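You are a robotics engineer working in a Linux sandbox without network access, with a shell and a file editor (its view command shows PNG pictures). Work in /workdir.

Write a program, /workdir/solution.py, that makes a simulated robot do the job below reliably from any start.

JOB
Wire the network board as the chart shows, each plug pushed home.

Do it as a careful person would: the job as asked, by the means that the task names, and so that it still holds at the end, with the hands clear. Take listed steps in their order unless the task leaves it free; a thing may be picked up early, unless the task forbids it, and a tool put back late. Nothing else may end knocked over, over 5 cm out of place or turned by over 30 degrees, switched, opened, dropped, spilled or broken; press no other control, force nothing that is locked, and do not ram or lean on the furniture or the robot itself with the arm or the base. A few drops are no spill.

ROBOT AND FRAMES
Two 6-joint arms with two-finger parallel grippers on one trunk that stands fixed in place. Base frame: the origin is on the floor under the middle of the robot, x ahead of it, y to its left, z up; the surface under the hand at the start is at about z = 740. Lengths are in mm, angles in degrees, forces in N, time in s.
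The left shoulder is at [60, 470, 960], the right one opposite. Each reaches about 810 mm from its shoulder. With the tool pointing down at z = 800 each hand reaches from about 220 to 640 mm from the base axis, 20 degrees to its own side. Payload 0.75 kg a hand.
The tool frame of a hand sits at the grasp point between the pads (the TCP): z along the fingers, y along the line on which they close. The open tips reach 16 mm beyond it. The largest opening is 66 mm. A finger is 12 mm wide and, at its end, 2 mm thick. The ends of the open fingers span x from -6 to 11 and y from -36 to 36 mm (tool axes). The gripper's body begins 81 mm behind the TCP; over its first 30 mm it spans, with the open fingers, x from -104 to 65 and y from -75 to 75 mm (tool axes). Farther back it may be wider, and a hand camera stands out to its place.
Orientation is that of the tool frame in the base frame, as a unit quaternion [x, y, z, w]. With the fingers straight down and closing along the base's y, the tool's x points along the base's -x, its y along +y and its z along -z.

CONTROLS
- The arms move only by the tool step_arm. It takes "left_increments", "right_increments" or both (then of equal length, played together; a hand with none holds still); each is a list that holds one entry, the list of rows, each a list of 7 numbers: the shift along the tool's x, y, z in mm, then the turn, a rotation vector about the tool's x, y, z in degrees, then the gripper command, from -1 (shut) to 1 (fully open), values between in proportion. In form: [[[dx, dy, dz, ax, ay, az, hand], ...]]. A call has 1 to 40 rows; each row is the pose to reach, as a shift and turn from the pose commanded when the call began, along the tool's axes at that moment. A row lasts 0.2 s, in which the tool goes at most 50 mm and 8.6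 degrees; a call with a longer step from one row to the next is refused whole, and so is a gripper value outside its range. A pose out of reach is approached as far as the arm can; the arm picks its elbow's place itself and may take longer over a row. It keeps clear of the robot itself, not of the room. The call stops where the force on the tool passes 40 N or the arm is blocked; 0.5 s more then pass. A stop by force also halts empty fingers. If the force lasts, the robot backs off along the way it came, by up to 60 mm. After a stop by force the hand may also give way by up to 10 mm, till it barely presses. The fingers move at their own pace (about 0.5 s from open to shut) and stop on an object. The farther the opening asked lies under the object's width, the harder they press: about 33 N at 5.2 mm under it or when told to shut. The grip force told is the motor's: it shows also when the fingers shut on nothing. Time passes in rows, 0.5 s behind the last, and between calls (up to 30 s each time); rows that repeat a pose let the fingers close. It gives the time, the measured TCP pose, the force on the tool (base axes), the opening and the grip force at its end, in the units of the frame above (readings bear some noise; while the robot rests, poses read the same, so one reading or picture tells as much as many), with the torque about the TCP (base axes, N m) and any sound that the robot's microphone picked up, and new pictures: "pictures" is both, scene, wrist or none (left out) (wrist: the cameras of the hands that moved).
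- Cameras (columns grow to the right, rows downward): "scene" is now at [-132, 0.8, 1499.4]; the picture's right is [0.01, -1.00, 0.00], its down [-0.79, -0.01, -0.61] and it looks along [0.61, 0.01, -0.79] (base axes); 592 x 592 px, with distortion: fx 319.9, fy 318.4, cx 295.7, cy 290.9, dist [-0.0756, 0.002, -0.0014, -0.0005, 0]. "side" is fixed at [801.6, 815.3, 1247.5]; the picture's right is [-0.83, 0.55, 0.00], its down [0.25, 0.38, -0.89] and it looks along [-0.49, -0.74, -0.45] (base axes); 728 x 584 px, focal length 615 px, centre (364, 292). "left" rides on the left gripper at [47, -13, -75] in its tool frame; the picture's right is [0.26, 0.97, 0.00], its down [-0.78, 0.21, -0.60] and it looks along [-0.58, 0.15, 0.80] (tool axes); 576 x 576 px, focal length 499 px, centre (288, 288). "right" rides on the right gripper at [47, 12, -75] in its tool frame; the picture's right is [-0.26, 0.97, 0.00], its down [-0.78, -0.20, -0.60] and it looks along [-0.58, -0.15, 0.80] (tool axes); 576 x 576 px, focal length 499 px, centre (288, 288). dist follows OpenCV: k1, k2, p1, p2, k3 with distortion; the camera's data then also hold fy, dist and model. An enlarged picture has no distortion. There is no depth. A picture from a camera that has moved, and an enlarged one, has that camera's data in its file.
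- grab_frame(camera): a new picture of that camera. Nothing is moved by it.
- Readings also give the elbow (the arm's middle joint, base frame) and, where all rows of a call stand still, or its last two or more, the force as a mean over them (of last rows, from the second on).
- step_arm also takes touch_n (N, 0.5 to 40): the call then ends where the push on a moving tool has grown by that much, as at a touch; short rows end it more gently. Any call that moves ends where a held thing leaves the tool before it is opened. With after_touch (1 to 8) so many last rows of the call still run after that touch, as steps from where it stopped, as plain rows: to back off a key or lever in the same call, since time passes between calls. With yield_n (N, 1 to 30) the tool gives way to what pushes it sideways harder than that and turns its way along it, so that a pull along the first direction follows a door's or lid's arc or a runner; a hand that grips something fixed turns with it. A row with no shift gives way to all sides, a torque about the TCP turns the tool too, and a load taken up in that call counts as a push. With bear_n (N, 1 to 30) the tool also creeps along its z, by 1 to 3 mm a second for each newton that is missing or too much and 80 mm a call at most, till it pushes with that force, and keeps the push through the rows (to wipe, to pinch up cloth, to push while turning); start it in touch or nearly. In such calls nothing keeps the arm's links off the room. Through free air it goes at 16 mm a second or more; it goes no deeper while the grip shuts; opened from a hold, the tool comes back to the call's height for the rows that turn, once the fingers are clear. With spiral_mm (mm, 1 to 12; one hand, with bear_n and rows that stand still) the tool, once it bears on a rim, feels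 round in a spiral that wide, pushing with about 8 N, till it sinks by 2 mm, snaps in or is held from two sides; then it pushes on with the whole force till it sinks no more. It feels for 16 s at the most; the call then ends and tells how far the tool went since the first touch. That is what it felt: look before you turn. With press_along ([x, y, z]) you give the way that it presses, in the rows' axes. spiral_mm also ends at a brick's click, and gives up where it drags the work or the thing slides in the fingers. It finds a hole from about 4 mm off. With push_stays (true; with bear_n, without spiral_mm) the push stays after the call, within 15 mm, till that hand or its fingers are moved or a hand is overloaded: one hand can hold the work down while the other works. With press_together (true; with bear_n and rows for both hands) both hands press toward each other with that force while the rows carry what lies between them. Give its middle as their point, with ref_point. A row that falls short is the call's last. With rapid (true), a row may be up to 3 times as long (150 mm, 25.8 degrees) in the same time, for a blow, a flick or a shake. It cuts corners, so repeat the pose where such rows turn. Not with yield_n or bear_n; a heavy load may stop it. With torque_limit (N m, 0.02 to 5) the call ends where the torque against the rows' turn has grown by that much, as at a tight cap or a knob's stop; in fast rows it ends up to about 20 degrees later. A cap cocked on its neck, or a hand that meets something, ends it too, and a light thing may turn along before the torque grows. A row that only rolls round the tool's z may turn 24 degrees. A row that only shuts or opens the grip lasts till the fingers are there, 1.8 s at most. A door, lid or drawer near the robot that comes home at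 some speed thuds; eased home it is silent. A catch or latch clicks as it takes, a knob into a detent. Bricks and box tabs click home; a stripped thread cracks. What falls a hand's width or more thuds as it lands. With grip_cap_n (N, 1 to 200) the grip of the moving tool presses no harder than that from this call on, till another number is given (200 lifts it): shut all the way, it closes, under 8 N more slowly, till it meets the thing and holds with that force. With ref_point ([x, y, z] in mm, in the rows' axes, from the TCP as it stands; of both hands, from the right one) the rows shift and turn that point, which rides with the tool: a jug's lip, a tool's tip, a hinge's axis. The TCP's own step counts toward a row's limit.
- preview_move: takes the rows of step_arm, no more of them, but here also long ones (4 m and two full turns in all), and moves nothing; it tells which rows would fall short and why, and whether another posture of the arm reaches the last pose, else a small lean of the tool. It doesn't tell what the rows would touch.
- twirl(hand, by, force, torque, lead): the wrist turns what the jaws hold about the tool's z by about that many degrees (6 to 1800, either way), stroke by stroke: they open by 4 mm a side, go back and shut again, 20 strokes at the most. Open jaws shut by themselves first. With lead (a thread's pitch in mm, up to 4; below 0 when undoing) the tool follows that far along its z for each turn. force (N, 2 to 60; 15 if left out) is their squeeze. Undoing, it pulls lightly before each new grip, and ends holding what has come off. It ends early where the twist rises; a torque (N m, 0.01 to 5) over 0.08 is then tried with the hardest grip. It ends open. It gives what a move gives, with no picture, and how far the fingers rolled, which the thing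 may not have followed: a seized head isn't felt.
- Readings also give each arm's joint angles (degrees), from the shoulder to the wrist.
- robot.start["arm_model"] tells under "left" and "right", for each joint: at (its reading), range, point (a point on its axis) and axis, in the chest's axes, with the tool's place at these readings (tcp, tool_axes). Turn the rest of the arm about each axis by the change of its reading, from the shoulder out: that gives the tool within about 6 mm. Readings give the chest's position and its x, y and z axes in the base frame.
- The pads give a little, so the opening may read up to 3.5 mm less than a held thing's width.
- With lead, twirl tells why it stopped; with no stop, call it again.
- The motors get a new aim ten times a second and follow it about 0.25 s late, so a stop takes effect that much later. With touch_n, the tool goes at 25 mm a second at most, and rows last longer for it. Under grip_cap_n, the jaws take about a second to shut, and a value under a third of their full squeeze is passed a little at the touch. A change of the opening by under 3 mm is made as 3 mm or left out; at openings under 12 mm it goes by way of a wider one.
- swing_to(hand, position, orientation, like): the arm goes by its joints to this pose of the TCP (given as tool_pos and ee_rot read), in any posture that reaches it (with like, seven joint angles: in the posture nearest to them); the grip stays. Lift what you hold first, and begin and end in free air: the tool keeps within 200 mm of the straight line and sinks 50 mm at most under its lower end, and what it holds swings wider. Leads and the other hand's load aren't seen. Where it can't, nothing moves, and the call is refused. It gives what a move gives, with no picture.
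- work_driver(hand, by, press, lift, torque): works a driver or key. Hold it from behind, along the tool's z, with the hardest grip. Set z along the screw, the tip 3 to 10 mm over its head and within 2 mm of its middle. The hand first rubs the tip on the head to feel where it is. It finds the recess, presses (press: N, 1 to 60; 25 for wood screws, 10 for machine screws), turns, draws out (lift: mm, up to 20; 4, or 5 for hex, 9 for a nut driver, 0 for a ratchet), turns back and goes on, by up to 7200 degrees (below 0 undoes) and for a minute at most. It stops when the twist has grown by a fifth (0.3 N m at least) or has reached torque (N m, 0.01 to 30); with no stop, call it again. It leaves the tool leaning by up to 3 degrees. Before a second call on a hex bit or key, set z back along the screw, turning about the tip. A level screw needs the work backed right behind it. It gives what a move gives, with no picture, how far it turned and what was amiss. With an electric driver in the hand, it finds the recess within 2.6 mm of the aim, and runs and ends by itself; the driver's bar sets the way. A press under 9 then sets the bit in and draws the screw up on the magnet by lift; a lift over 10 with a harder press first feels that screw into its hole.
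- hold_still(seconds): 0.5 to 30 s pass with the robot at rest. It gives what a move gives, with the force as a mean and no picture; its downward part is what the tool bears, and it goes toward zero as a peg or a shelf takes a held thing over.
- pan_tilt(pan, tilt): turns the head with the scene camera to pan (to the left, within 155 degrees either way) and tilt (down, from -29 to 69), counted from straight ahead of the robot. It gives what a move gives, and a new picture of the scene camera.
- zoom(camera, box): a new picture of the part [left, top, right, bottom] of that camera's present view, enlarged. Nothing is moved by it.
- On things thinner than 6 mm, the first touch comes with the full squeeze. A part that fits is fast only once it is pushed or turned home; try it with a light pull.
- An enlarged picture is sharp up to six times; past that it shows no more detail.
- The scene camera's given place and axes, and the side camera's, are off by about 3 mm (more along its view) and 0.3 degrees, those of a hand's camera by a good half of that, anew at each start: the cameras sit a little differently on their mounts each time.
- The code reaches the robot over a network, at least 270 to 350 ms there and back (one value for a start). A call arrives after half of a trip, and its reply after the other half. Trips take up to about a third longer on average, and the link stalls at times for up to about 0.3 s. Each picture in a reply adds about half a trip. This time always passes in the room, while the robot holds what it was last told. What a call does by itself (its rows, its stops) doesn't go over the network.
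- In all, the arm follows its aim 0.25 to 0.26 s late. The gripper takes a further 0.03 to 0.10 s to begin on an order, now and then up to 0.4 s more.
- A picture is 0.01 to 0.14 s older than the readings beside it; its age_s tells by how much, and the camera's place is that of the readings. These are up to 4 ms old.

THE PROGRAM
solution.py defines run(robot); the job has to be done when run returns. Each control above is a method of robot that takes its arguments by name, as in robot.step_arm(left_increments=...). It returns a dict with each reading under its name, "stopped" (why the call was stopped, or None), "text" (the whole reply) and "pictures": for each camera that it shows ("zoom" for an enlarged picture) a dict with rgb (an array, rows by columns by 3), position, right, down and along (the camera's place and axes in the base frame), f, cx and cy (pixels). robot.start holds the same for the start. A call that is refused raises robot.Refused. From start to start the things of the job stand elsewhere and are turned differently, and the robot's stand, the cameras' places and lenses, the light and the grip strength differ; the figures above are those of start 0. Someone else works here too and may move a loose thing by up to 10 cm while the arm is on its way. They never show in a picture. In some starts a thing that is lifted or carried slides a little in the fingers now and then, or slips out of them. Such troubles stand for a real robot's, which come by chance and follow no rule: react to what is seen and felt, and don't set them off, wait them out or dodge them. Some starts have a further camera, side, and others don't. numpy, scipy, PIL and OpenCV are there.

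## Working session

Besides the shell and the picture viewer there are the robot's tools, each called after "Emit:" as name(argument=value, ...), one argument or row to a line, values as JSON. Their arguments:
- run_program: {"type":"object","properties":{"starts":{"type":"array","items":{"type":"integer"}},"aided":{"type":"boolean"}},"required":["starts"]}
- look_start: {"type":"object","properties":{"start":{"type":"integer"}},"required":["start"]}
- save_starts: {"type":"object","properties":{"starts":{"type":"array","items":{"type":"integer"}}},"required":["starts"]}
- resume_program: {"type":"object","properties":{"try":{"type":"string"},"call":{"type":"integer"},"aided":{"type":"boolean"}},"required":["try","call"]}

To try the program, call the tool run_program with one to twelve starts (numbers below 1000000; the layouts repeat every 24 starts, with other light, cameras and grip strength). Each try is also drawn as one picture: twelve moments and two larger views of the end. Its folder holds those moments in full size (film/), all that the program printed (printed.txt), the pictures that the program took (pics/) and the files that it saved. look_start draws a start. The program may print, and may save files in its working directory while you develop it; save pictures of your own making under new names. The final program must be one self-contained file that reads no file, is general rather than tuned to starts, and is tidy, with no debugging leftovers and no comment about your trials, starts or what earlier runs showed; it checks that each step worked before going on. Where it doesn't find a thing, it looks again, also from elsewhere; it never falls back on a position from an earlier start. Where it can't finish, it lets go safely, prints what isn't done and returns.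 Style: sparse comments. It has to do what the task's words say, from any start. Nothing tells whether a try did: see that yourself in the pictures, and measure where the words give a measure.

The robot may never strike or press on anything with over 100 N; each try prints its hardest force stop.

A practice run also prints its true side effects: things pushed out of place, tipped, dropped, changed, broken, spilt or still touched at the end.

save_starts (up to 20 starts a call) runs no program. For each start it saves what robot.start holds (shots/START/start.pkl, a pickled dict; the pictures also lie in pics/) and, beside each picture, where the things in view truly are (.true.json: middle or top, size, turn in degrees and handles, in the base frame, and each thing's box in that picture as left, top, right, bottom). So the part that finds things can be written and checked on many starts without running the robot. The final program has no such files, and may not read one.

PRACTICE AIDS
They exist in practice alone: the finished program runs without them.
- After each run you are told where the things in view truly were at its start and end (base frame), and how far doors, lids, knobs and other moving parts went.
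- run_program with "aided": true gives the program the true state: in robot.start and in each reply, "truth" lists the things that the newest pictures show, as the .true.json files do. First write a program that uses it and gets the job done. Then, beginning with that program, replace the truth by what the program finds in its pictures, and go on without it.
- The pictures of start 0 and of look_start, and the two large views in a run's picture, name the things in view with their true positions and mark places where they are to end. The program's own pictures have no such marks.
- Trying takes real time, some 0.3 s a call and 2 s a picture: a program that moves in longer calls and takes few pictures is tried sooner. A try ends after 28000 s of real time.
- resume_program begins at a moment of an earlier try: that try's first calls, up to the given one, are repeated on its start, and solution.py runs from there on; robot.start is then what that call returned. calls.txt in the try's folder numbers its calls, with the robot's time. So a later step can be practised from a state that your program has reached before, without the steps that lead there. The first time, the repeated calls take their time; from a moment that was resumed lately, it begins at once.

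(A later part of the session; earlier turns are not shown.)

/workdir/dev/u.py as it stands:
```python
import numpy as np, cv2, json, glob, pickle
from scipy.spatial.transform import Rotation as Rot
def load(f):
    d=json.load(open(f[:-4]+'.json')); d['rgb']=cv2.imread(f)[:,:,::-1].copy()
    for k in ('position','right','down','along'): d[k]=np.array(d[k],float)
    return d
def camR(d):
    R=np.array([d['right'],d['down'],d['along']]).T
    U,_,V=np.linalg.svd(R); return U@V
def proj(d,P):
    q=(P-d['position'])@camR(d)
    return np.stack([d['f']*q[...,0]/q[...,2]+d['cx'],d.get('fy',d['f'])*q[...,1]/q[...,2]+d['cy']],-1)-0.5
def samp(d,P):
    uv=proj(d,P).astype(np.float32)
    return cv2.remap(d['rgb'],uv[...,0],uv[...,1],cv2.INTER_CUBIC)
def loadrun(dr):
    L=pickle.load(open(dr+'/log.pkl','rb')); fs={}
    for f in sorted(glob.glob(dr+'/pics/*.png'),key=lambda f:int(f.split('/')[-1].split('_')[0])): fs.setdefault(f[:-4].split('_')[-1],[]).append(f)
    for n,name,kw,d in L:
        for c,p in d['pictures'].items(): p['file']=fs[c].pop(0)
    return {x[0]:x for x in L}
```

```bash
cd /workdir; cat src/f_survey.py
```

```text
# ---------------------------------------------------------------- looking over the table

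CABLE_LENGTH = 440
MAP_CORNER, MAP_SIZE = np.array([100, -650]), (620, 1300)  # the top view has one pixel to the millimetre
MAP_POINTS = np.dstack([np.indices(MAP_SIZE).transpose(1, 2, 0) + MAP_CORNER, np.full(MAP_SIZE, TABLE_Z + 6)])
WORKING_AREA = (np.abs(MAP_POINTS[..., :2]) < (580, 550)).all(2)


def mirrored(side):
    return np.float32(side + [(x, -y) for x, y in side[::-1]])


# How the plugs look in the top view, round the middle of the body.
POWER_OUTLINE = mirrored([(20, 2.5), (13, 3), (12, 7), (-12, 7), (-13, 5.5), (-25, 3.2), (-70, 2.8)])
NETWORK_OUTLINE = mirrored([(15, 5), (12, 9.5), (-12, 9.5), (-15, 5.2), (-25, 3.5), (-70, 3.2)])


def scene_views(rig, pan, tilt):
    """Enlarged pictures of the head's camera that together show the table before the robot."""
    scene = View(rig.call("pan_tilt", pan=pan, tilt=tilt)["pictures"]["scene"])
    corners = [(x, y, z) for x, z in ((205, TABLE_Z), (670, TABLE_Z + 40)) for y in (-590, 590)]
    pixels = scene.project(corners)
    (left, top), (right, bottom) = np.clip([pixels.min(0), pixels.max(0)], 0, len(scene.rgb) - 1).astype(int).tolist()
    side = bottom - top
    lefts = np.linspace(left, right - side, int(np.ceil((right - left) / (side - 12)))).astype(int).tolist()
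    return [View(rig.call("zoom", camera="scene", box=[x, top, x + side, bottom])["pictures"]["zoom"]) for x in lefts]


def fit_board(views, edges, place):
    fit = Fit(views, lambda *_: edges, lambda x: board_pose(place + x), [30, 30, 10], None, (12, 8, 6, 4, 3, 3))
    return place + fit.x, fit.support()


def find_board(views, board, *guesses):
    """Tries the board's edges at every place and heading; gives the best (x, y, heading) and its support."""
    edges = board.only(slice(None, None, 3))
    spots = np.array([(x, y, 0) for x in range(360, 680, 7) for y in range(-200, 201, 7)])
    scores = {yaw: np.zeros(len(spots)) for yaw in range(-18, 19, 2)}
    for view in views:
        field = np.ascontiguousarray(gradients(view, 4).transpose(1, 2, 0))
        for yaw, score in scores.items():
            _, normal = edges.seen(view, inverse(view.pose) @ board_pose((510, 0, yaw)))
            (a, b), either = normal.T, edges.sign == 0
            weights = np.stack([edges.sign * a, edges.sign * b, either * (a * a - b * b), either * 2 * a * b], 1)
            for point, weight in zip(carry(board_pose((0, 0, yaw)), edges.points), weights):
                score += sample(field, view.project(spots + point)) @ weight
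    best = sorted(scores, key=lambda yaw: -scores[yaw].max())[:3]
    places = [*guesses, *(np.r_[spots[scores[yaw].argmax(), :2], yaw] for yaw in best)]
    for _ in range(2):
        place, support = max((fit_board(views, board, place) for place in places), key=lambda fit: fit[1])
        places = place + [(0, 0, 0), (-6, 0, 0), (6, 0, 0), (0, 0, 1.5), (0, 0, -1.5)]
    return place, support


def sticks_out(views, socket):
    """How unlike a plug's body the socket's mouth looks: a plug that is not home shows its nose there."""
    view = min(views, key=lambda view: norm(view.project(socket[:3, 3]) - len(view.rgb) / 2))
    mouth, body = (sample(view.rgb, view.project(carry(socket, patch((x - 1, x, x + 1), (-1, 0, 1))))) for x in (-1.5, -14))
    return norm(mouth.mean(0) - body.mean(0))


def top_view(views):
    """The table's colours, each from the view that has the spot nearest its middle, and whether any view shows it."""
    colours, best = np.ones(MAP_POINTS.shape, np.float32), np.zeros(MAP_SIZE, np.float32)
    for view in views:
        pixels = view.project(MAP_POINTS)
        inside = sample(cv2.distanceTransform(np.uint8(view.free), cv2.DIST_L1, 3), pixels)
        if inside.any():
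            rgb = sample(view.rgb, pixels)
            colours[inside > best] = rgb[inside > best] / np.percentile(rgb[inside > 0], 65, axis=0)
            best = np.maximum(best, inside)
    return colours, best > 0


def ramp(values, low, high):
    return np.clip((values - low) / (high - low), 0, 1)


def patch(xs, ys):
    return np.array([(x, y, 0) for x in xs for y in ys], float)


def on_map(layer, points):
    return sample(layer, (np.asarray(points)[..., :2] - MAP_CORNER)[..., ::-1])


def stroke(course, width):
    """A layer of the top view that marks a course."""
    pixels = np.int32(np.rint(np.asarray(course) - MAP_CORNER))[:, ::-1]
    return cv2.polylines(np.zeros(MAP_SIZE, np.float32), [np.ascontiguousarray(pixels)], False, 1, width)


def hide_blocks(view, pose, blocks):
    for block in blocks:
        corners = carry(pose, [(x, y, z) for x in block[:, 0] for y in block[:, 1] for z in block[:, 2]])
        outline = cv2.convexHull(np.float32(view.project(np.maximum(corners, (100, -900, TABLE_Z)))))
        view.hide(outline[:, 0])


class Chart:
    """A top view of the table: how much each spot looks like a lead of each colour, and which spots are seen."""

    def __init__(self, head_views, hand_views=()):
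        self.eye = head_views[0].pose[:3, 3]
        (colours, shown), (close, shown_close) = top_view(head_views), top_view(hand_views)
        taken = shown_close & (cv2.erode(np.uint8(shown), np.ones((81, 1))) == 0) & (MAP_POINTS[..., 0] < 300)
        colours[taken], shown = close[taken], shown | taken
        self.colours = colours  #D
        table = cv2.resize(cv2.medianBlur(np.uint8(np.minimum(160 * colours[::4, ::4], 255)), 25), MAP_SIZE[::-1])
        dim = np.uint8(~shown | (colours.max(2) < 0.42))
        self.seen = np.float32(shown & (cv2.dilate(cv2.erode(dim, np.ones((25, 25))), np.ones((29, 29))) == 0))
        red, green, blue = ratio = ((160 * colours + 4) / (np.float32(table) + 4)).transpose(2, 0, 1)
        scale = ratio.max(0) + 0.15
        self.layers = {"blue": ramp(np.minimum(blue - red, 2 * (blue - green)) / scale, 0.2, 0.4),
                       "yellow": ramp((np.minimum(red, green) - blue) / scale, 0.25, 0.45),
                       "green": ramp((green - np.maximum(red, blue)) / scale, 0.08, 0.18)}
        coloured = cv2.dilate(np.max(list(self.layers.values()), 0), np.ones((3, 3)))
        self.layers["black"] = ramp(ratio.max(0), 0.65, 0.42) * ramp((red - blue) / scale, 0.25, 0.1) * (1 - coloured)
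        for layer in self.layers.values():
            layer *= self.seen
        self.clutter = np.maximum(coloured, self.layers["black"] * (1 - cv2.dilate(coloured, np.ones((15, 15)))))
        self.open = cv2.erode(self.seen, np.ones((71, 71)))

    def covered(self, colour):
        """Where a lead of this colour could lie without showing."""
        others = [layer for name, layer in self.layers.items() if name not in (colour, "black")]
        return cv2.dilate(np.max(others + [1 - self.seen], 0), np.ones((3, 3)))

    def apparent(self, point):
        """Where a point above the table shows in the top view."""
        return (self.eye + (point - self.eye) * (MAP_POINTS[0, 0, 2] - self.eye[2]) / (point[2] - self.eye[2]))[:2]

    def true_pose(self, plug):
        """A network plug is found by its lit top, which shows beyond where the plug lies."""
        top = plug.middle + (0, 0, 5 * (plug.shape is NETWORK))
        return shift(*top[:2] - self.apparent(top)) @ plug.pose

    def crossings(self, plug, colour):
        """The points of the plug's cable that a network lead of this colour crosses over."""
        course = np.linspace(plug.cable[:-1], plug.cable[1:], 8, endpoint=False).reshape(-1, 2)
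        points = course[on_map(self.layers[colour] - self.layers[plug.colour], course) > 0.5]
        return points if colour != "black" and len(points) > 3 else points[:0]

    def meets(self, plug, colour):
        """Whether a lead of this colour comes close to the plug's cable."""
        return (on_map(cv2.dilate(self.layers[colour] * self.clutter, np.ones((33, 33))), plug.cable) > 0.7).sum() > 1

    def shows_cable(self, plug):
        """Whether the cable behind this plug shows, as far as it is not covered."""
        layer = cv2.dilate(np.maximum(self.layers[plug.colour], self.covered(plug.colour)), np.ones((11, 11)))
        return np.mean([on_map(layer, self.apparent(carry(plug.pose, (-back, 0, -2)))) for back in range(32, 52, 3)]) > 0.5

    def crowding(self, pose, inner):
        """How much lies where fingers would come down, on each side of a thing that reaches out to inner."""
        sides = np.outer((1, -1), np.arange(inner, inner + 9, 2))
        return np.array([on_map(self.clutter, carry(pose, patch(range(-9, 10, 3), side))).mean() for side in sides])


class Plug:
    """One end of a lead: loose on the table, or seated in a socket. `cable` is its cable's course in the top view."""

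    def __init__(self, colour, pose, likeness=1.0, socket=None):
        self.colour, self.pose, self.likeness, self.socket = colour, pose, likeness, socket
        self.shape = POWER if colour == "black" else NETWORK
        self.cable = np.zeros((0, 2))

    @property
    def middle(self):
        return carry(self.pose, (-self.shape.body / 2, 0, 0))

    @property
    def yaw(self):
        return heading(self.pose[:3, 0])

    def length_to(self, points):
        """How much of its cable lies before the first of these points."""
        return Trace.STEP * cKDTree(self.cable).query(points)[1].min() if len(points) and len(self.cable) else np.inf

    def matches(self, other):
        return norm(self.middle - other.middle) < 10 and abs(wrap(self.yaw - other.yaw)) < 25


def find_plugs(chart, colour, refuted):
    """What looks like a loose plug of this colour and has not proved to be none, likeliest first."""
    shape, outline = (POWER, POWER_OUTLINE) if colour == "black" else (NETWORK, NETWORK_OUTLINE)
    filled = cv2.morphologyEx(chart.layers[colour], cv2.MORPH_CLOSE, np.ones((3, 3)))
    spots = np.argwhere((cv2.blur(filled, (11, 11)) > 0.68) & WORKING_AREA) + MAP_CORNER
    maybe = np.maximum(filled, 0.4 * chart.covered(colour))
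    points = patch(range(-46, 33, 2), range(-16, 17, 2))
    depth = np.array([cv2.pointPolygonTest(outline, point[:2].tolist(), True) for point in points])
    points, depth = points[depth > -8], depth[depth > -8]
    weights = np.clip(depth / 2, -0.6, 1) / np.clip(depth / 2, 0, 1).sum()
    yaws = np.arange(0, 360, 5)
    lopsided = weights[:, None] * (1 + 0.6 * np.outer(np.sign(points[:, 1]) * (depth < 0), (1, -1)))  # for a neighbour
    scores = np.array([(on_map(maybe, spots[:, None] + carry(turn(z=yaw), points)[:, :2]) @ lopsided).max(1) for yaw in yaws])
    for plug in refuted:
        scores[np.ix_(abs(wrap(yaws - plug.yaw)) < 40, norm(spots - plug.middle[:2]) < 10)] = 0
    plugs = []
    while scores.size and scores.max() > 0.42:
        way, spot = np.unravel_index(scores.argmax(), scores.shape)
        pose = shift(*spots[spot], TABLE_Z + shape.height / 2) @ turn(z=yaws[way]) @ shift(shape.body / 2)
        runs_on = max(on_map(filled, carry(pose @ turn(z=yaw), patch(range(12, 40, 2), [side]))).mean()
                      for yaw in range(-30, 31, 6) for side in (-3, 0, 3))
        plugs.append(Plug(colour, pose, scores.max() - 0.25 * runs_on ** 2))
        scores[:, cKDTree(carry(pose, patch(range(-36, -3, 4), [0]))[:, :2]).query(spots)[0] < 9] = 0
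    return sorted((plug for plug in plugs if plug.likeness > 0.35), key=lambda plug: -plug.likeness)


class Trace:
    """A beam search along everything that may be the cable behind a plug, favouring smooth courses."""
    STEP = 8

    def __init__(self, chart, plug, ridge, length=1.2 * CABLE_LENGTH):
        self.start, self.yaw = self.origin(chart, plug), plug.yaw
        states = np.array([[*self.start, plug.yaw + 180, 0, 0, 0]])  # x, y, heading, bend, cost, parent
        self.steps = [states]
        for _ in range(int(length / self.STEP)):
            parent = np.arange(len(states)).repeat(9)
            x, y, yaw, bent, cost, _ = states[parent].T
            bend = 0.7 * bent + np.tile([-26, -15, -8, -3, 0, 3, 8, 15, 26], len(states))
            step = self.STEP * np.stack([np.cos(np.radians(yaw + bend)), np.sin(np.radians(yaw + bend))], 1)
            at = np.stack([x, y], 1) + step
            cost += 1.5 * (2 - on_map(ridge, at) - on_map(ridge, at - step / 2)) + (bend / 45) ** 2 + ((bend - bent) / 20) ** 2
            states = np.c_[at, yaw + bend, bend, cost, parent][np.argsort(cost)]
            hidden = on_map(chart.seen, states) < 0.5
            states = np.r_[self.thin(states[~hidden], (2.5, 2.5, 8))[:400], self.thin(states[hidden], (9, 9, 25))[:700]]
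            self.steps.append(states)

    @staticmethod
    def origin(chart, plug):
        return chart.apparent(carry(plug.pose, (-plug.shape.tail, 0, 0)))

    @staticmethod
    def thin(states, cell):
        return states[np.sort(np.unique(np.rint(states[:, :3] / cell) @ (1e6, 1e3, 1), return_index=True)[1])]

    def best(self, ending):
        """The cost and course of the best cable of about the right length; ending(states) rates where it ends."""
        costs = [states[:, 4] + ending(states) + ((count * self.STEP - CABLE_LENGTH) / 18) ** 2
                 for count, states in enumerate(self.steps)]
        last = int(np.argmin([cost.min() for cost in costs]))
        index, course = costs[last].argmin(), []
        for states in self.steps[last::-1]:
            course.append(states[index, :2])
            index = int(states[index, 5])
        return costs[last].min(), np.array(course[::-1])

    def arrival(self, states):
        return (norm(states[:, :2] - self.start) / 6) ** 2 + (wrap(states[:, 2] - self.yaw) / 25) ** 2


def shared_steps(course, other):
    """For how many steps two courses run together, beyond what a crossing accounts for."""
    between = np.r_[other, (other[1:] + other[:-1]) / 2]
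    return max(0, (cKDTree(between).query(course)[0] < 3.5).sum() - 3) if len(course) and len(other) else 0


def best_choice(options, count, needed):
    """The cheapest set of at most count options (cost, plugs, course) that share no plug and hold the needed ones."""
    best = 1e3 * len(needed), []
    for index, option in enumerate(options if count else []):
        cost, plugs, course = option
        rest = [(other_cost + (2 if len(plugs + others) == 4 else 0.5) * shared_steps(course, other_course), others, other_course)
                for other_cost, others, other_course in options[index + 1:] if count > 1 and not set(others) & set(plugs)]
        more, chosen = best_choice(rest, count - 1, needed - set(plugs))
        if cost + more < best[0]:
            best = cost + more, [option] + chosen
    return best


def rate_leads(chart, plugs, ridge, earlier):
    """Every plug alone and every pair as (cost, plugs, course); the earlier leads weigh in."""
    traces = {plug: Trace(chart, plug, ridge) for plug in plugs}
    known = {plug: index for plug in plugs for index, lead in enumerate(earlier) if any(map(plug.matches, lead))}
    for index, plug in enumerate(plugs):
        untraced = 66 if plug.shape is POWER else 45
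        in_the_open = chart.open * (30 - 25 * cv2.dilate(chart.covered(plug.colour), np.ones((31, 31))))
        cost, plug.cable = traces[plug].best(partial(on_map, in_the_open))
        yield np.clip(cost, 12, 30) - 60 * plug.likeness, [plug], plug.cable
        for other in [other for other in plugs[index + 1:] if other.socket is None]:
            cost, course = traces[plug].best(traces[other].arrival)
            along, beside, _ = carry(inverse(plug.pose), other.pose[:3, 3])
            twins = abs(along) < 10 and abs(beside) < 52 and abs(wrap(plug.yaw - other.yaw)) < 18
            memory = 0 if {plug, other} - set(known) else -8 if known[plug] == known[other] else 25
            yield (min(cost, untraced) - 60 * (plug.likeness + other.likeness) - (6 if earlier else 15) * twins + memory,
                   [plug, other], course if cost < untraced else course[:0])


def find_leads(chart, colour, count, finished, seated, earlier, refuted):
    """Up to count unfinished leads of a colour, each as its one or two known plugs, a seated one first.
    The finished leads, then the clearest, claim their cable before the others are traced."""
    out_of_sight = ndimage.distance_transform_edt(1 - chart.seen) * np.where(MAP_POINTS[..., 0] < 300, 1, 4)
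    unseen = (0.88 - 0.25 * chart.seen) * chart.covered(colour) * ramp(out_of_sight, 200, 30)
    ridge = np.float32(np.maximum(ramp(cv2.GaussianBlur(chart.layers[colour], (0, 0), 1.5), 0, 0.85), unseen))
    ends = seated + [plug for lead in finished for plug in lead]
    for plug in ends:
        ridge -= 4 * stroke([chart.apparent(plug.middle)] * 2, 26)
    loose = [plug for plug in find_plugs(chart, colour, refuted)
             if all(norm(plug.middle[:2] - Trace.origin(chart, end)) > 16 for end in ends)]
    plugs, leads = seated + loose[:2 * count + 2], []

    def claim(course):
        ridge[...] *= 1 - 0.45 * stroke(course, 6) * chart.seen
        for plug in plugs:
            if plug.likeness < 0.65 and (norm(course - plug.middle[:2]) < 8).any():
                plug.likeness -= 0.25

    for one, other in finished:
        claim(Trace(chart, one, ridge).best(Trace(chart, other, ridge, 0).arrival)[1])
    while len(leads) < count:
        options = [option for option in rate_leads(chart, plugs, ridge, earlier) if option[0] < 0]
        chosen = best_choice(sorted(options, key=lambda option: option[0]), count - len(leads), set(seated) & set(plugs))[1]
        if not chosen:
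            break
        _, lead, course = chosen[0]
        lead[0].cost = _ + 60 * sum(p.likeness for p in lead)  #D
        plugs = [plug for plug in plugs if plug not in lead]
        leads.append(lead)
        if len(course):
            lead[-1].cable, lead[0].cable = course[::-1], course
            claim(course)
    return leads
```

```bash
cd /workdir; grep -E "survey|=====|SETBACK" runs/034_start235/log.txt | cut -c1-260 | head -14; ls runs/034_start235/sv*; cat tmp/svm.py; python - <<'E'
import cv2,numpy as np
fs=['sv0017','sv0063','sv0113','sv0699','sv0860','sv0927']
ims=[cv2.imread('runs/034_start235/%s.jpg'%f) for f in fs]
print(ims[0].shape)
ims=[cv2.resize(i[:, 480:1040],None,fx=1,fy=1) for i in ims]
cv2.imwrite('tmp/m.png',np.vstack([np.hstack(ims[:3]),np.hstack(ims[3:])]))
E
```

```text
[17 65s] survey [] [] blu c-7 411,380,80 451,376,80 | yel c-5 372,340,90 332,340,90 | gre c-7 281,351,100 243,346,95 | bla c-8 323,-146,90 363,-145,90 | bla c-1 249,-157,85 289,-162,85 | bla c-1 407,-172,75 446,-182,75
[17 65s] ===== 10 tow 0.75 0 [ 449. -171.   75.] ['right', 40, -8, 0, 'right']
[63 164s] survey [] [] blu c-6 411,380,80 451,376,80 | yel c-4 373,340,90 332,340,90 | gre c-6 281,351,100 243,346,95 | bla c-8 323,-145,90 364,-146,90 | bla c-0 289,-162,85 249,-157,85 | bla c15 457,-493,-24 408,-177,75
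[63 164s] ===== 10 plug in right -8.0 0 [ 411. -166.   75.] [10, 8, 'right', 30, 0]
[113 288s] survey [10] [] blu c-6 411,380,80 451,376,80 | yel c-4 372,340,90 332,340,90 | gre c-6 281,351,100 243,346,95 | bla c-8 363,-145,80 323,-144,90 | bla c2 249,-157,85 289,-162,85 | bla c19 #10 457,-494,-30
[113 288s] ===== 5 plug in left 31.0 0 [242. 358.  95.] [5, 11, 'left', 30, 16]
[213 490s] survey [5, 10] [] blu c-5 411,380,80 451,376,80 | yel c-5 374,341,90 333,340,90 | gre c5 #5 300,350,90 | bla c-8 324,-145,90 363,-145,80 | bla c-1 250,-157,85 290,-162,85 | bla c22 #10 459,-495,-30
[213 490s] ===== 11 tow -7.33 0 [300. 362.  90.] ['left', 30, 0, 0, 'right']
[259 577s] survey [5, 10] [] blu c-5 411,380,80 451,376,80 | yel c-5 374,341,90 331,340,95 | gre c6 #5 326,69,75 | bla c0 250,-157,85 290,-162,85 | bla c-7 324,-145,90 362,-150,80 | bla c20 #10 459,-495,-30
[259 577s] ===== 11 plug in right -8.0 0 [329.  81.  75.] [11, 5, 'right', 30, 0]
[320 712s] survey [5, 10, 11] [] blu c-6 410,380,80 451,376,80 | yel c-6 333,341,90 373,341,90 | bla c-8 323,-145,90 362,-147,80 | bla c-0 249,-156,85 289,-161,85 | bla c21 #10 458,-494,-30
[320 712s] ===== 4 plug in left 35.0 0 [373. 353.  90.] [4, 9, 'left', 30, 0]
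[412 904s] survey [4, 5, 10, 11] [] blu c-6 409,378,90 451,376,85 | yel c11 #4 328,340,85 | bla c-7 322,-145,90 363,-145,80 | bla c1 249,-157,85 289,-163,85 | bla c21 #10 458,-496,-35
[412 904s] ===== 9 tow -8.0 0 [329. 352.  85.] ['left', 30, 0, 0, 'right']
runs/034_start235/sv0017.jpg
runs/034_start235/sv0063.jpg
runs/034_start235/sv0113.jpg
runs/034_start235/sv0213.jpg
runs/034_start235/sv0259.jpg
runs/034_start235/sv0320.jpg
runs/034_start235/sv0412.jpg
runs/034_start235/sv0457.jpg
runs/034_start235/sv0553.jpg
runs/034_start235/sv0649.jpg
runs/034_start235/sv0699.jpg
runs/034_start235/sv0755.jpg
runs/034_start235/sv0805.jpg
runs/034_start235/sv0860.jpg
runs/034_start235/sv0927.jpg
runs/034_start235/sv0968.jpg
runs/034_start235/sv1017.jpg
runs/034_start235/sv1069.jpg
runs/034_start235/sv1123.jpg
runs/034_start235/sv1132.jpg
runs/034_start235/sv1140.jpg
runs/034_start235/sv1149.jpg
runs/034_start235/sv1208.jpg
"""svm.py scale RUN from to [RUN from to ...] : one row per run"""
import sys,glob,cv2,numpy as np
k=float(sys.argv[1]); A=sys.argv[2:]; ims=[]
for r,a,b in zip(A[::3],A[1::3],A[2::3]):
    for f in sorted(glob.glob('runs/%s/sv*.jpg'%r)):
        if int(a)<=int(f[-8:-4])<=int(b):
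            im=cv2.resize(cv2.imread(f)[40:410,60:980],None,fx=k,fy=k,interpolation=cv2.INTER_AREA); cv2.putText(im,r[9:]+':'+f[-7:-4],(4,16),0,.55,(0,0,255),2); ims.append(im)
n=min(len(ims),int(1700/ims[0].shape[1])); ims+=[ims[0]*0]*(-len(ims)%n); cv2.imwrite('tmp/m.png',np.vstack([np.hstack(ims[i:i+n]) for i in range(0,len(ims),n)]))
(450, 1040, 3)
```

View /workdir/tmp/m.png

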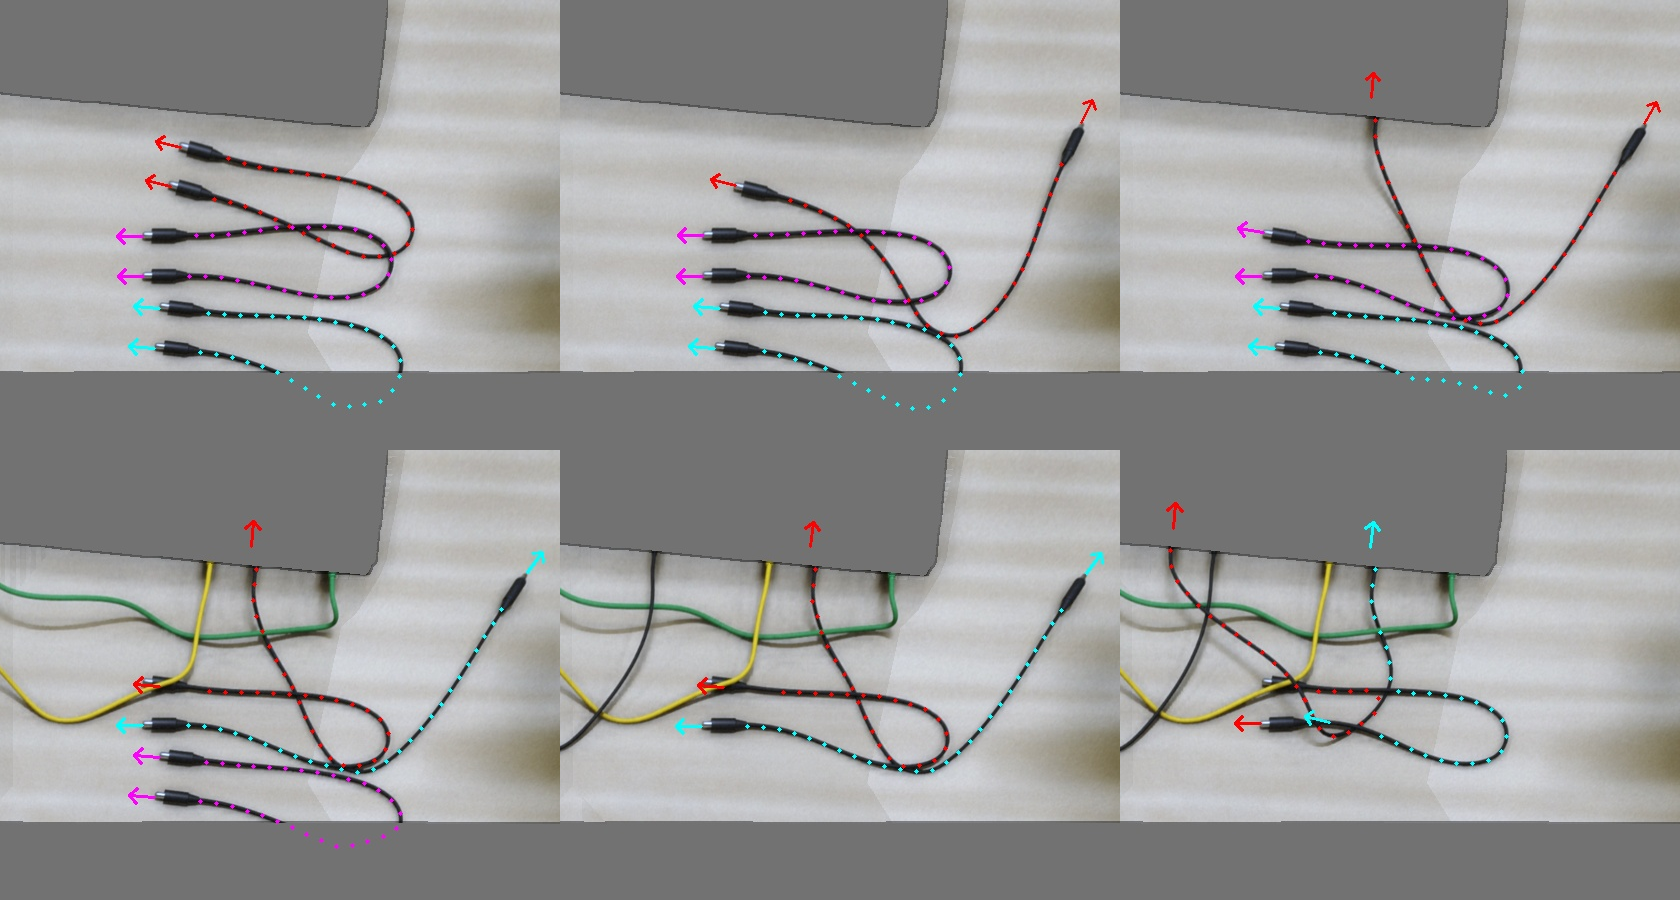

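```bash
cd /workdir; grep -E "survey" runs/034_start235/log.txt | cut -c1-260 | sed -n 7,11p; python - <<'E'
import cv2,numpy as np
fs=['sv0412','sv0457','sv0553','sv0649']
ims=[cv2.imread('runs/034_start235/%s.jpg'%f) for f in fs]
ims=[cv2.resize(i[50:420, 520:1040],None,fx=1.4,fy=1.4) for i in ims]
cv2.imwrite('tmp/m.png',np.vstack([np.hstack(ims[:2]),np.hstack(ims[2:])]))
E
cat dev/sv.py | head -60; ls tmp/*.py | tr '\n' ' '
```

```text
[412 904s] survey [4, 5, 10, 11] [] blu c-6 409,378,90 451,376,85 | yel c11 #4 328,340,85 | bla c-7 322,-145,90 363,-145,80 | bla c1 249,-157,85 289,-163,85 | bla c21 #10 458,-496,-35
[457 988s] survey [4, 5, 10, 11] [] blu c-6 409,378,90 451,376,85 | yel c19 #4 307,111,155 | bla c-8 322,-145,90 363,-145,80 | bla c-0 289,-162,85 249,-157,85 | bla c22 #10 458,-496,-35
[553 1182s] survey [4, 5, 9, 10, 11] [] blu c-6 409,378,90 451,376,85 | bla c2 250,-157,85 290,-161,85 | bla c19 #10 360,-165,85 | bla c48 324,-145,90 458,-495,-35
[649 1372s] survey [2, 4, 5, 9, 10, 11] [] blu c8 #2 394,356,90 | bla c2 250,-157,85 290,-161,85 | bla c14 324,-146,90 457,-495,-35 | bla c12 #10 360,-166,85
[699 1481s] survey [1, 2, 4, 5, 9, 10, 11] [] bla c0 250,-157,85 290,-162,85 | bla c13 324,-145,90 459,-496,-35 | bla c14 #10 361,-162,85
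from lib import *
import os
def sets():
    out=[]
    for d in sorted(glob.glob('runs/005_*')+glob.glob('runs/018_*'),key=lambda d:int(d.split('start')[1])%24):
        fs=sorted(glob.glob(d+'/pics/*zoom.png'))
        out.append((int(d.split('start')[1])%24,d,fs[:-1] if '005_s' in d else fs))
    return out
def get(k):
    n,d,fs=sets()[k]; V=[View(load(f)) for f in fs]; c=f'tmp/board{n}.npy'
    if not os.path.exists(c): np.save(c,find_board(V)[0])
    return V,np.load(c)
if __name__=='__main__':
    ims=[]
    for k in map(int,sys.argv[1:]):
        V,b=get(k); c,ok=colours_at(V,MAP_POINTS); ims.append(c[70:520,100:1200][::-1,::-1,::-1].clip(0,255).astype(np.uint8))
    grid([cv2.resize(i,None,fx=.5,fy=.5,interpolation=cv2.INTER_AREA) for i in ims],3)
def chart(k):
    V,b=get(k)
    for v in V: hide_blocks(v,np.eye(4),PLATE+[[0,0,0],[3,0,0]]); hide_blocks(v,board_pose(b),BOARD_BLOCKS)
    return Chart(V),b
def paint(C,leads,k=.6):
    im=np.ascontiguousarray(colours_at(C.views,MAP_POINTS)[0][:,:,::-1].clip(0,255).astype(np.uint8)); px=lambda p:np.int32(np.rint((np.asarray(p)[...,:2]-MAP_CORNER)[...,::-1]))
    for l,c in zip(leads,[(0,0,255),(255,255,0),(255,0,255)]*2):
        if len(l[0].cable): cv2.polylines(im,[px(l[0].cable)],False,c,2)
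        for p in l: cv2.arrowedLine(im,px(p.middle).tolist(),px(carry(p.pose,(25,0,0))).tolist(),c,2,tipLength=.4)
    return cv2.resize(im[70:480,110:1120][::-1,::-1],None,fx=k,fy=k,interpolation=cv2.INTER_AREA)
tmp/c1.py tmp/c2.py tmp/c3.py tmp/c4.py tmp/c5.py tmp/c6.py tmp/c7.py tmp/cm.py tmp/e.py tmp/ed.py tmp/fz.py tmp/g1.py tmp/h.py tmp/k.py tmp/l24.py tmp/lag.py tmp/last.py tmp/mont.py tmp/mp.py tmp/ov.py tmp/p1.py tmp/p10.py tmp/p11.py tmp/p12.py tmp/p13.py tmp/p14.py tmp/p15.py tmp/p16.py tmp/p17.py tmp/p18.py tmp/p19.py tmp/p2.py tmp/p20.py tmp/p21.py tmp/p22.py tmp/p23.py tmp/p3.py tmp/p4.py tmp/p5.py tmp/p6.py tmp/p7.py tmp/p8.py tmp/p9.py tmp/q1.py tmp/r.py tmp/r1.py tmp/r2.py tmp/r3.py tmp/r4.py tmp/r5.py tmp/r6.py tmp/r7.py tmp/r8.py tmp/r9.py tmp/resdata.py tmp/s1.py tmp/s2.py tmp/s3.py tmp/s4.py tmp/st.py tmp/svm.py tmp/svs.py tmp/u1.py tmp/u2.py tmp/u3.py tmp/v1.py tmp/v2.py tmp/v3.py tmp/x3.py 
```

View /workdir/tmp/m.png

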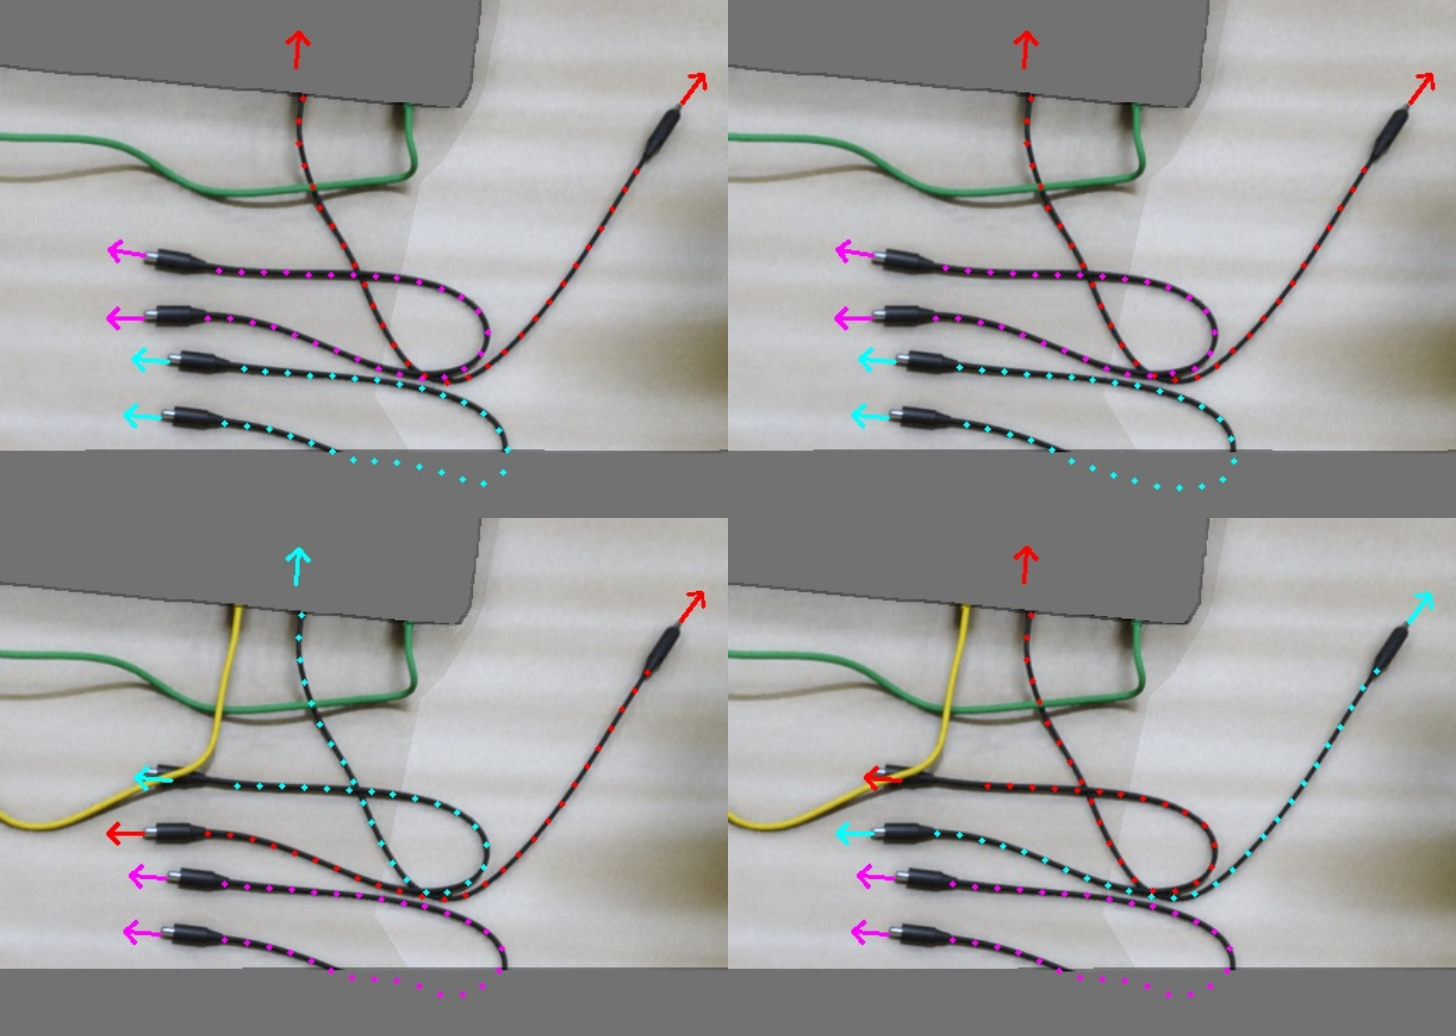

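```bash
cd /workdir; cat tmp/svs.py; echo ----; cat tmp/c6.py; echo ---; cat tmp/c7.py; echo ---; cat dev/res.py; head -30 dev/lib.py
```

```text
import sys,glob,cv2,numpy as np
fs=sorted(glob.glob('runs/%s/sv*.jpg'%sys.argv[1])); a=int(sys.argv[2]) if len(sys.argv)>2 else 0; b=int(sys.argv[3]) if len(sys.argv)>3 else 9999; k=float(sys.argv[4]) if len(sys.argv)>4 else .53
ims=[]
for f in fs:
    if a<=int(f[-8:-4])<=b:
        im=cv2.resize(cv2.imread(f)[:400],None,fx=k,fy=k,interpolation=cv2.INTER_AREA); cv2.putText(im,f[-8:-4],(4,16),0,.55,(0,0,255),2); ims.append(im)
n=min(len(ims),int(1700/ims[0].shape[1])); ims+=[ims[0]*0]*(-len(ims)%n); cv2.imwrite('tmp/m.png',np.vstack([np.hstack(ims[i:i+n]) for i in range(0,len(ims),n)]))
----
import sys,time; sys.path.insert(0,'dev')
from sv import *
import lib
import importlib.util as iu; sp=iu.spec_from_file_location('lg','dev/lag.py'); m=iu.module_from_spec(sp); sp.loader.exec_module(m); Fake=m.Fake
for k in range(int(sys.argv[1]),24,2):
    t=time.time(); C,b=chart(k); n,d,_=sets()[k]; J=Job(Fake(list(loadrun(d).values()))); J.rig.state[12:]=b; J.chart=C
    J.leads=[l for c in C.layers for l in find_leads(C,c,3 if c=='black' else 1,[],[],[],[])]
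    W=list(WIRES); s=min(J.steps(W[0]),key=lambda s:s.cost); tag=lambda p:'-' if p is None else p.colour[0]+'NF'[int(p.middle[0]==max(q.middle[0] for l in J.leads if p in l for q in l))]
    o='%s %s %.0f'%(s.name[1],tag(s.plug),s.cost)
    if s.plug:
        A=s.action.args; T=resting_place(C,A[1],hold(POWER,A[2]),J.rig.right,-25,None,spots=ASIDE); o+=' (%d,%d,%d) p%d -> %s'%(*s.plug.middle[:2],s.plug.yaw,A[2],ypr(T@inverse(hold(POWER,A[2])))[[0,1,3]].round())
    S=sorted([st for w in W[1:3] for st in J.steps(w)],key=lambda s:s.cost)
    print(k,o,'|',S[0].name,tag(S[0].plug),round(S[0].cost),' '.join('%s:%d'%(tag(p),J.wrapping_cost(p,None)) for l in J.leads for p in l if p.colour in('green','yellow') and J.wrapping_cost(p,None)),flush=True)
---
import sys; sys.path.insert(0,'dev')
from sv import *
ims=[]
for k in (12,21,0,5):
    C,b=chart(k)
    im=np.uint8(np.clip(C.colours*160,0,255))
    im[C.seen<0.5]=im[C.seen<0.5]//2+np.uint8([80,0,0])
    ims.append(im[::-1,::-1][:, 800:])
cv2.imwrite('tmp/m.png',cv2.resize(np.hstack(ims),None,fx=.7,fy=.7)[...,::-1])
---


def main(robot):
    d = [d for n, tag, d in pickle.load(open('/workdir/runs/%s/notes.pkl' % RES[0], 'rb')) if tag == 'job' and n == RES[1]][0] if isinstance(RES, tuple) else pickle.loads(RES)
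    r = robot.hold_still(seconds=.5); robot.start = {**robot.start, **r, 'pictures': {s: robot.grab_frame(camera=s)['pictures'][s] for s in ('left', 'right')}}
    job = Job(robot); g = job.rig; g.state, g.cover = d['state'], d['cover']
    for a, m, c, gr in zip(g.arms, d['mounts'], d['cmd'], d['grip']): a.mount, a.command, a.grip = m, c, gr
    job.snapped, job.entered, job.place, job.wire, job.ready = d['snapped'], d.get('entered', set(d['snapped'])), d['place'], d['wire'], set(g.arms)
    if 'experiment' in globals(): return experiment(job)
    job.work(); job.let_go(); print(len(job.snapped & set(job.seated)), 'home')
import sys,glob; sys.path[:0]=['/workdir/dev']
from u import *
for _f in sorted(glob.glob('/workdir/src/*.py')): exec(compile(open(_f).read(),_f,'exec'))
np.set_printoptions(suppress=True,linewidth=200,precision=2)
def tool(d,h): return rigid(Rot.from_quat(d[h+'_ee_rot']).as_matrix(),d[h+'_tool_pos'])
def draw(v,items,box=None,k=2,im=None):
    im=np.ascontiguousarray((v.rgb if im is None else im).clip(0,255).astype(np.uint8)[:,:,::-1]); x0,y0,x1,y1=box or (0,0,im.shape[1],im.shape[0])
    im=cv2.warpAffine(im,np.array([[k,0,(.5-x0)*k-.5],[0,k,(.5-y0)*k-.5]]),(int((x1-x0)*k),int((y1-y0)*k)),flags=cv2.INTER_CUBIC)
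    for P,c in items:
        for q in v.project(P): cv2.circle(im,tuple(np.rint(((q+.5-[x0,y0])*k-.5).clip(-1e4,1e4)).astype(int).tolist()),1 if k>=1 else 0,c,-1)
    return im
def grid(ims,n,f='tmp/m.png'):
    ims=list(ims)+[np.zeros_like(ims[0])]*(-len(ims)%n)
    cv2.imwrite(f,np.vstack([np.hstack(ims[i:i+n]) for i in range(0,len(ims),n)]))
def onplane(v,px,z):
    d=v.pose[:3,:3]@np.r_[(np.array(px,float)-v.centre)/v.focal,1]; return v.pose[:3,3]+d*(z-v.pose[2,3])/d[2]
log=note=debug_survey=lambda *a,**k:None
def ypr(P): return np.r_[P[:3, 3], Rotation.from_matrix(P[:3, :3]).as_euler('ZYX', degrees=True)].round(1)
```

```bash
cd /workdir; cat dev/u.py | head -30; ls runs/034_start235/pics | head -12; sed -n 1,12p runs/034_start235/calls.txt | cut -c1-150; grep -n "rest at" runs/034_start235/log.txt | head -3
```

```text
import numpy as np, cv2, json, glob, pickle
from scipy.spatial.transform import Rotation as Rot
def load(f):
    d=json.load(open(f[:-4]+'.json')); d['rgb']=cv2.imread(f)[:,:,::-1].copy()
    for k in ('position','right','down','along'): d[k]=np.array(d[k],float)
    return d
def camR(d):
    R=np.array([d['right'],d['down'],d['along']]).T
    U,_,V=np.linalg.svd(R); return U@V
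def proj(d,P):
    q=(P-d['position'])@camR(d)
    return np.stack([d['f']*q[...,0]/q[...,2]+d['cx'],d.get('fy',d['f'])*q[...,1]/q[...,2]+d['cy']],-1)-0.5
def samp(d,P):
    uv=proj(d,P).astype(np.float32)
    return cv2.remap(d['rgb'],uv[...,0],uv[...,1],cv2.INTER_CUBIC)
def loadrun(dr):
    L=pickle.load(open(dr+'/log.pkl','rb')); fs={}
    for f in sorted(glob.glob(dr+'/pics/*.png'),key=lambda f:int(f.split('/')[-1].split('_')[0])): fs.setdefault(f[:-4].split('_')[-1],[]).append(f)
    for n,name,kw,d in L:
        for c,p in d['pictures'].items(): p['file']=fs[c].pop(0)
    return {x[0]:x for x in L}
000_left.json
000_left.png
000_right.json
000_right.png
000_scene.json
000_scene.png
000_side.json
000_side.png
004_scene.json
004_scene.png
005_zoom.json
005_zoom.png
1 2.7 s step_arm
2 8.2 s step_arm
3 9.5 s pan_tilt
4 10.0 s zoom
5 10.5 s zoom
6 10.9 s zoom
7 11.4 s zoom
8 21.1 s step_arm
9 26.0 s step_arm
10 32.7 s step_arm
11 35.2 s step_arm
12 40.9 s step_arm
7:[17 65s] rest at [ 460. -495.  747.  -25.    0.    0.]
95:[213 490s] rest at [344.  30. 747.  50.   0.   0.]
183:[412 904s] rest at [308.  60. 747.  70.   0.   0.]
```

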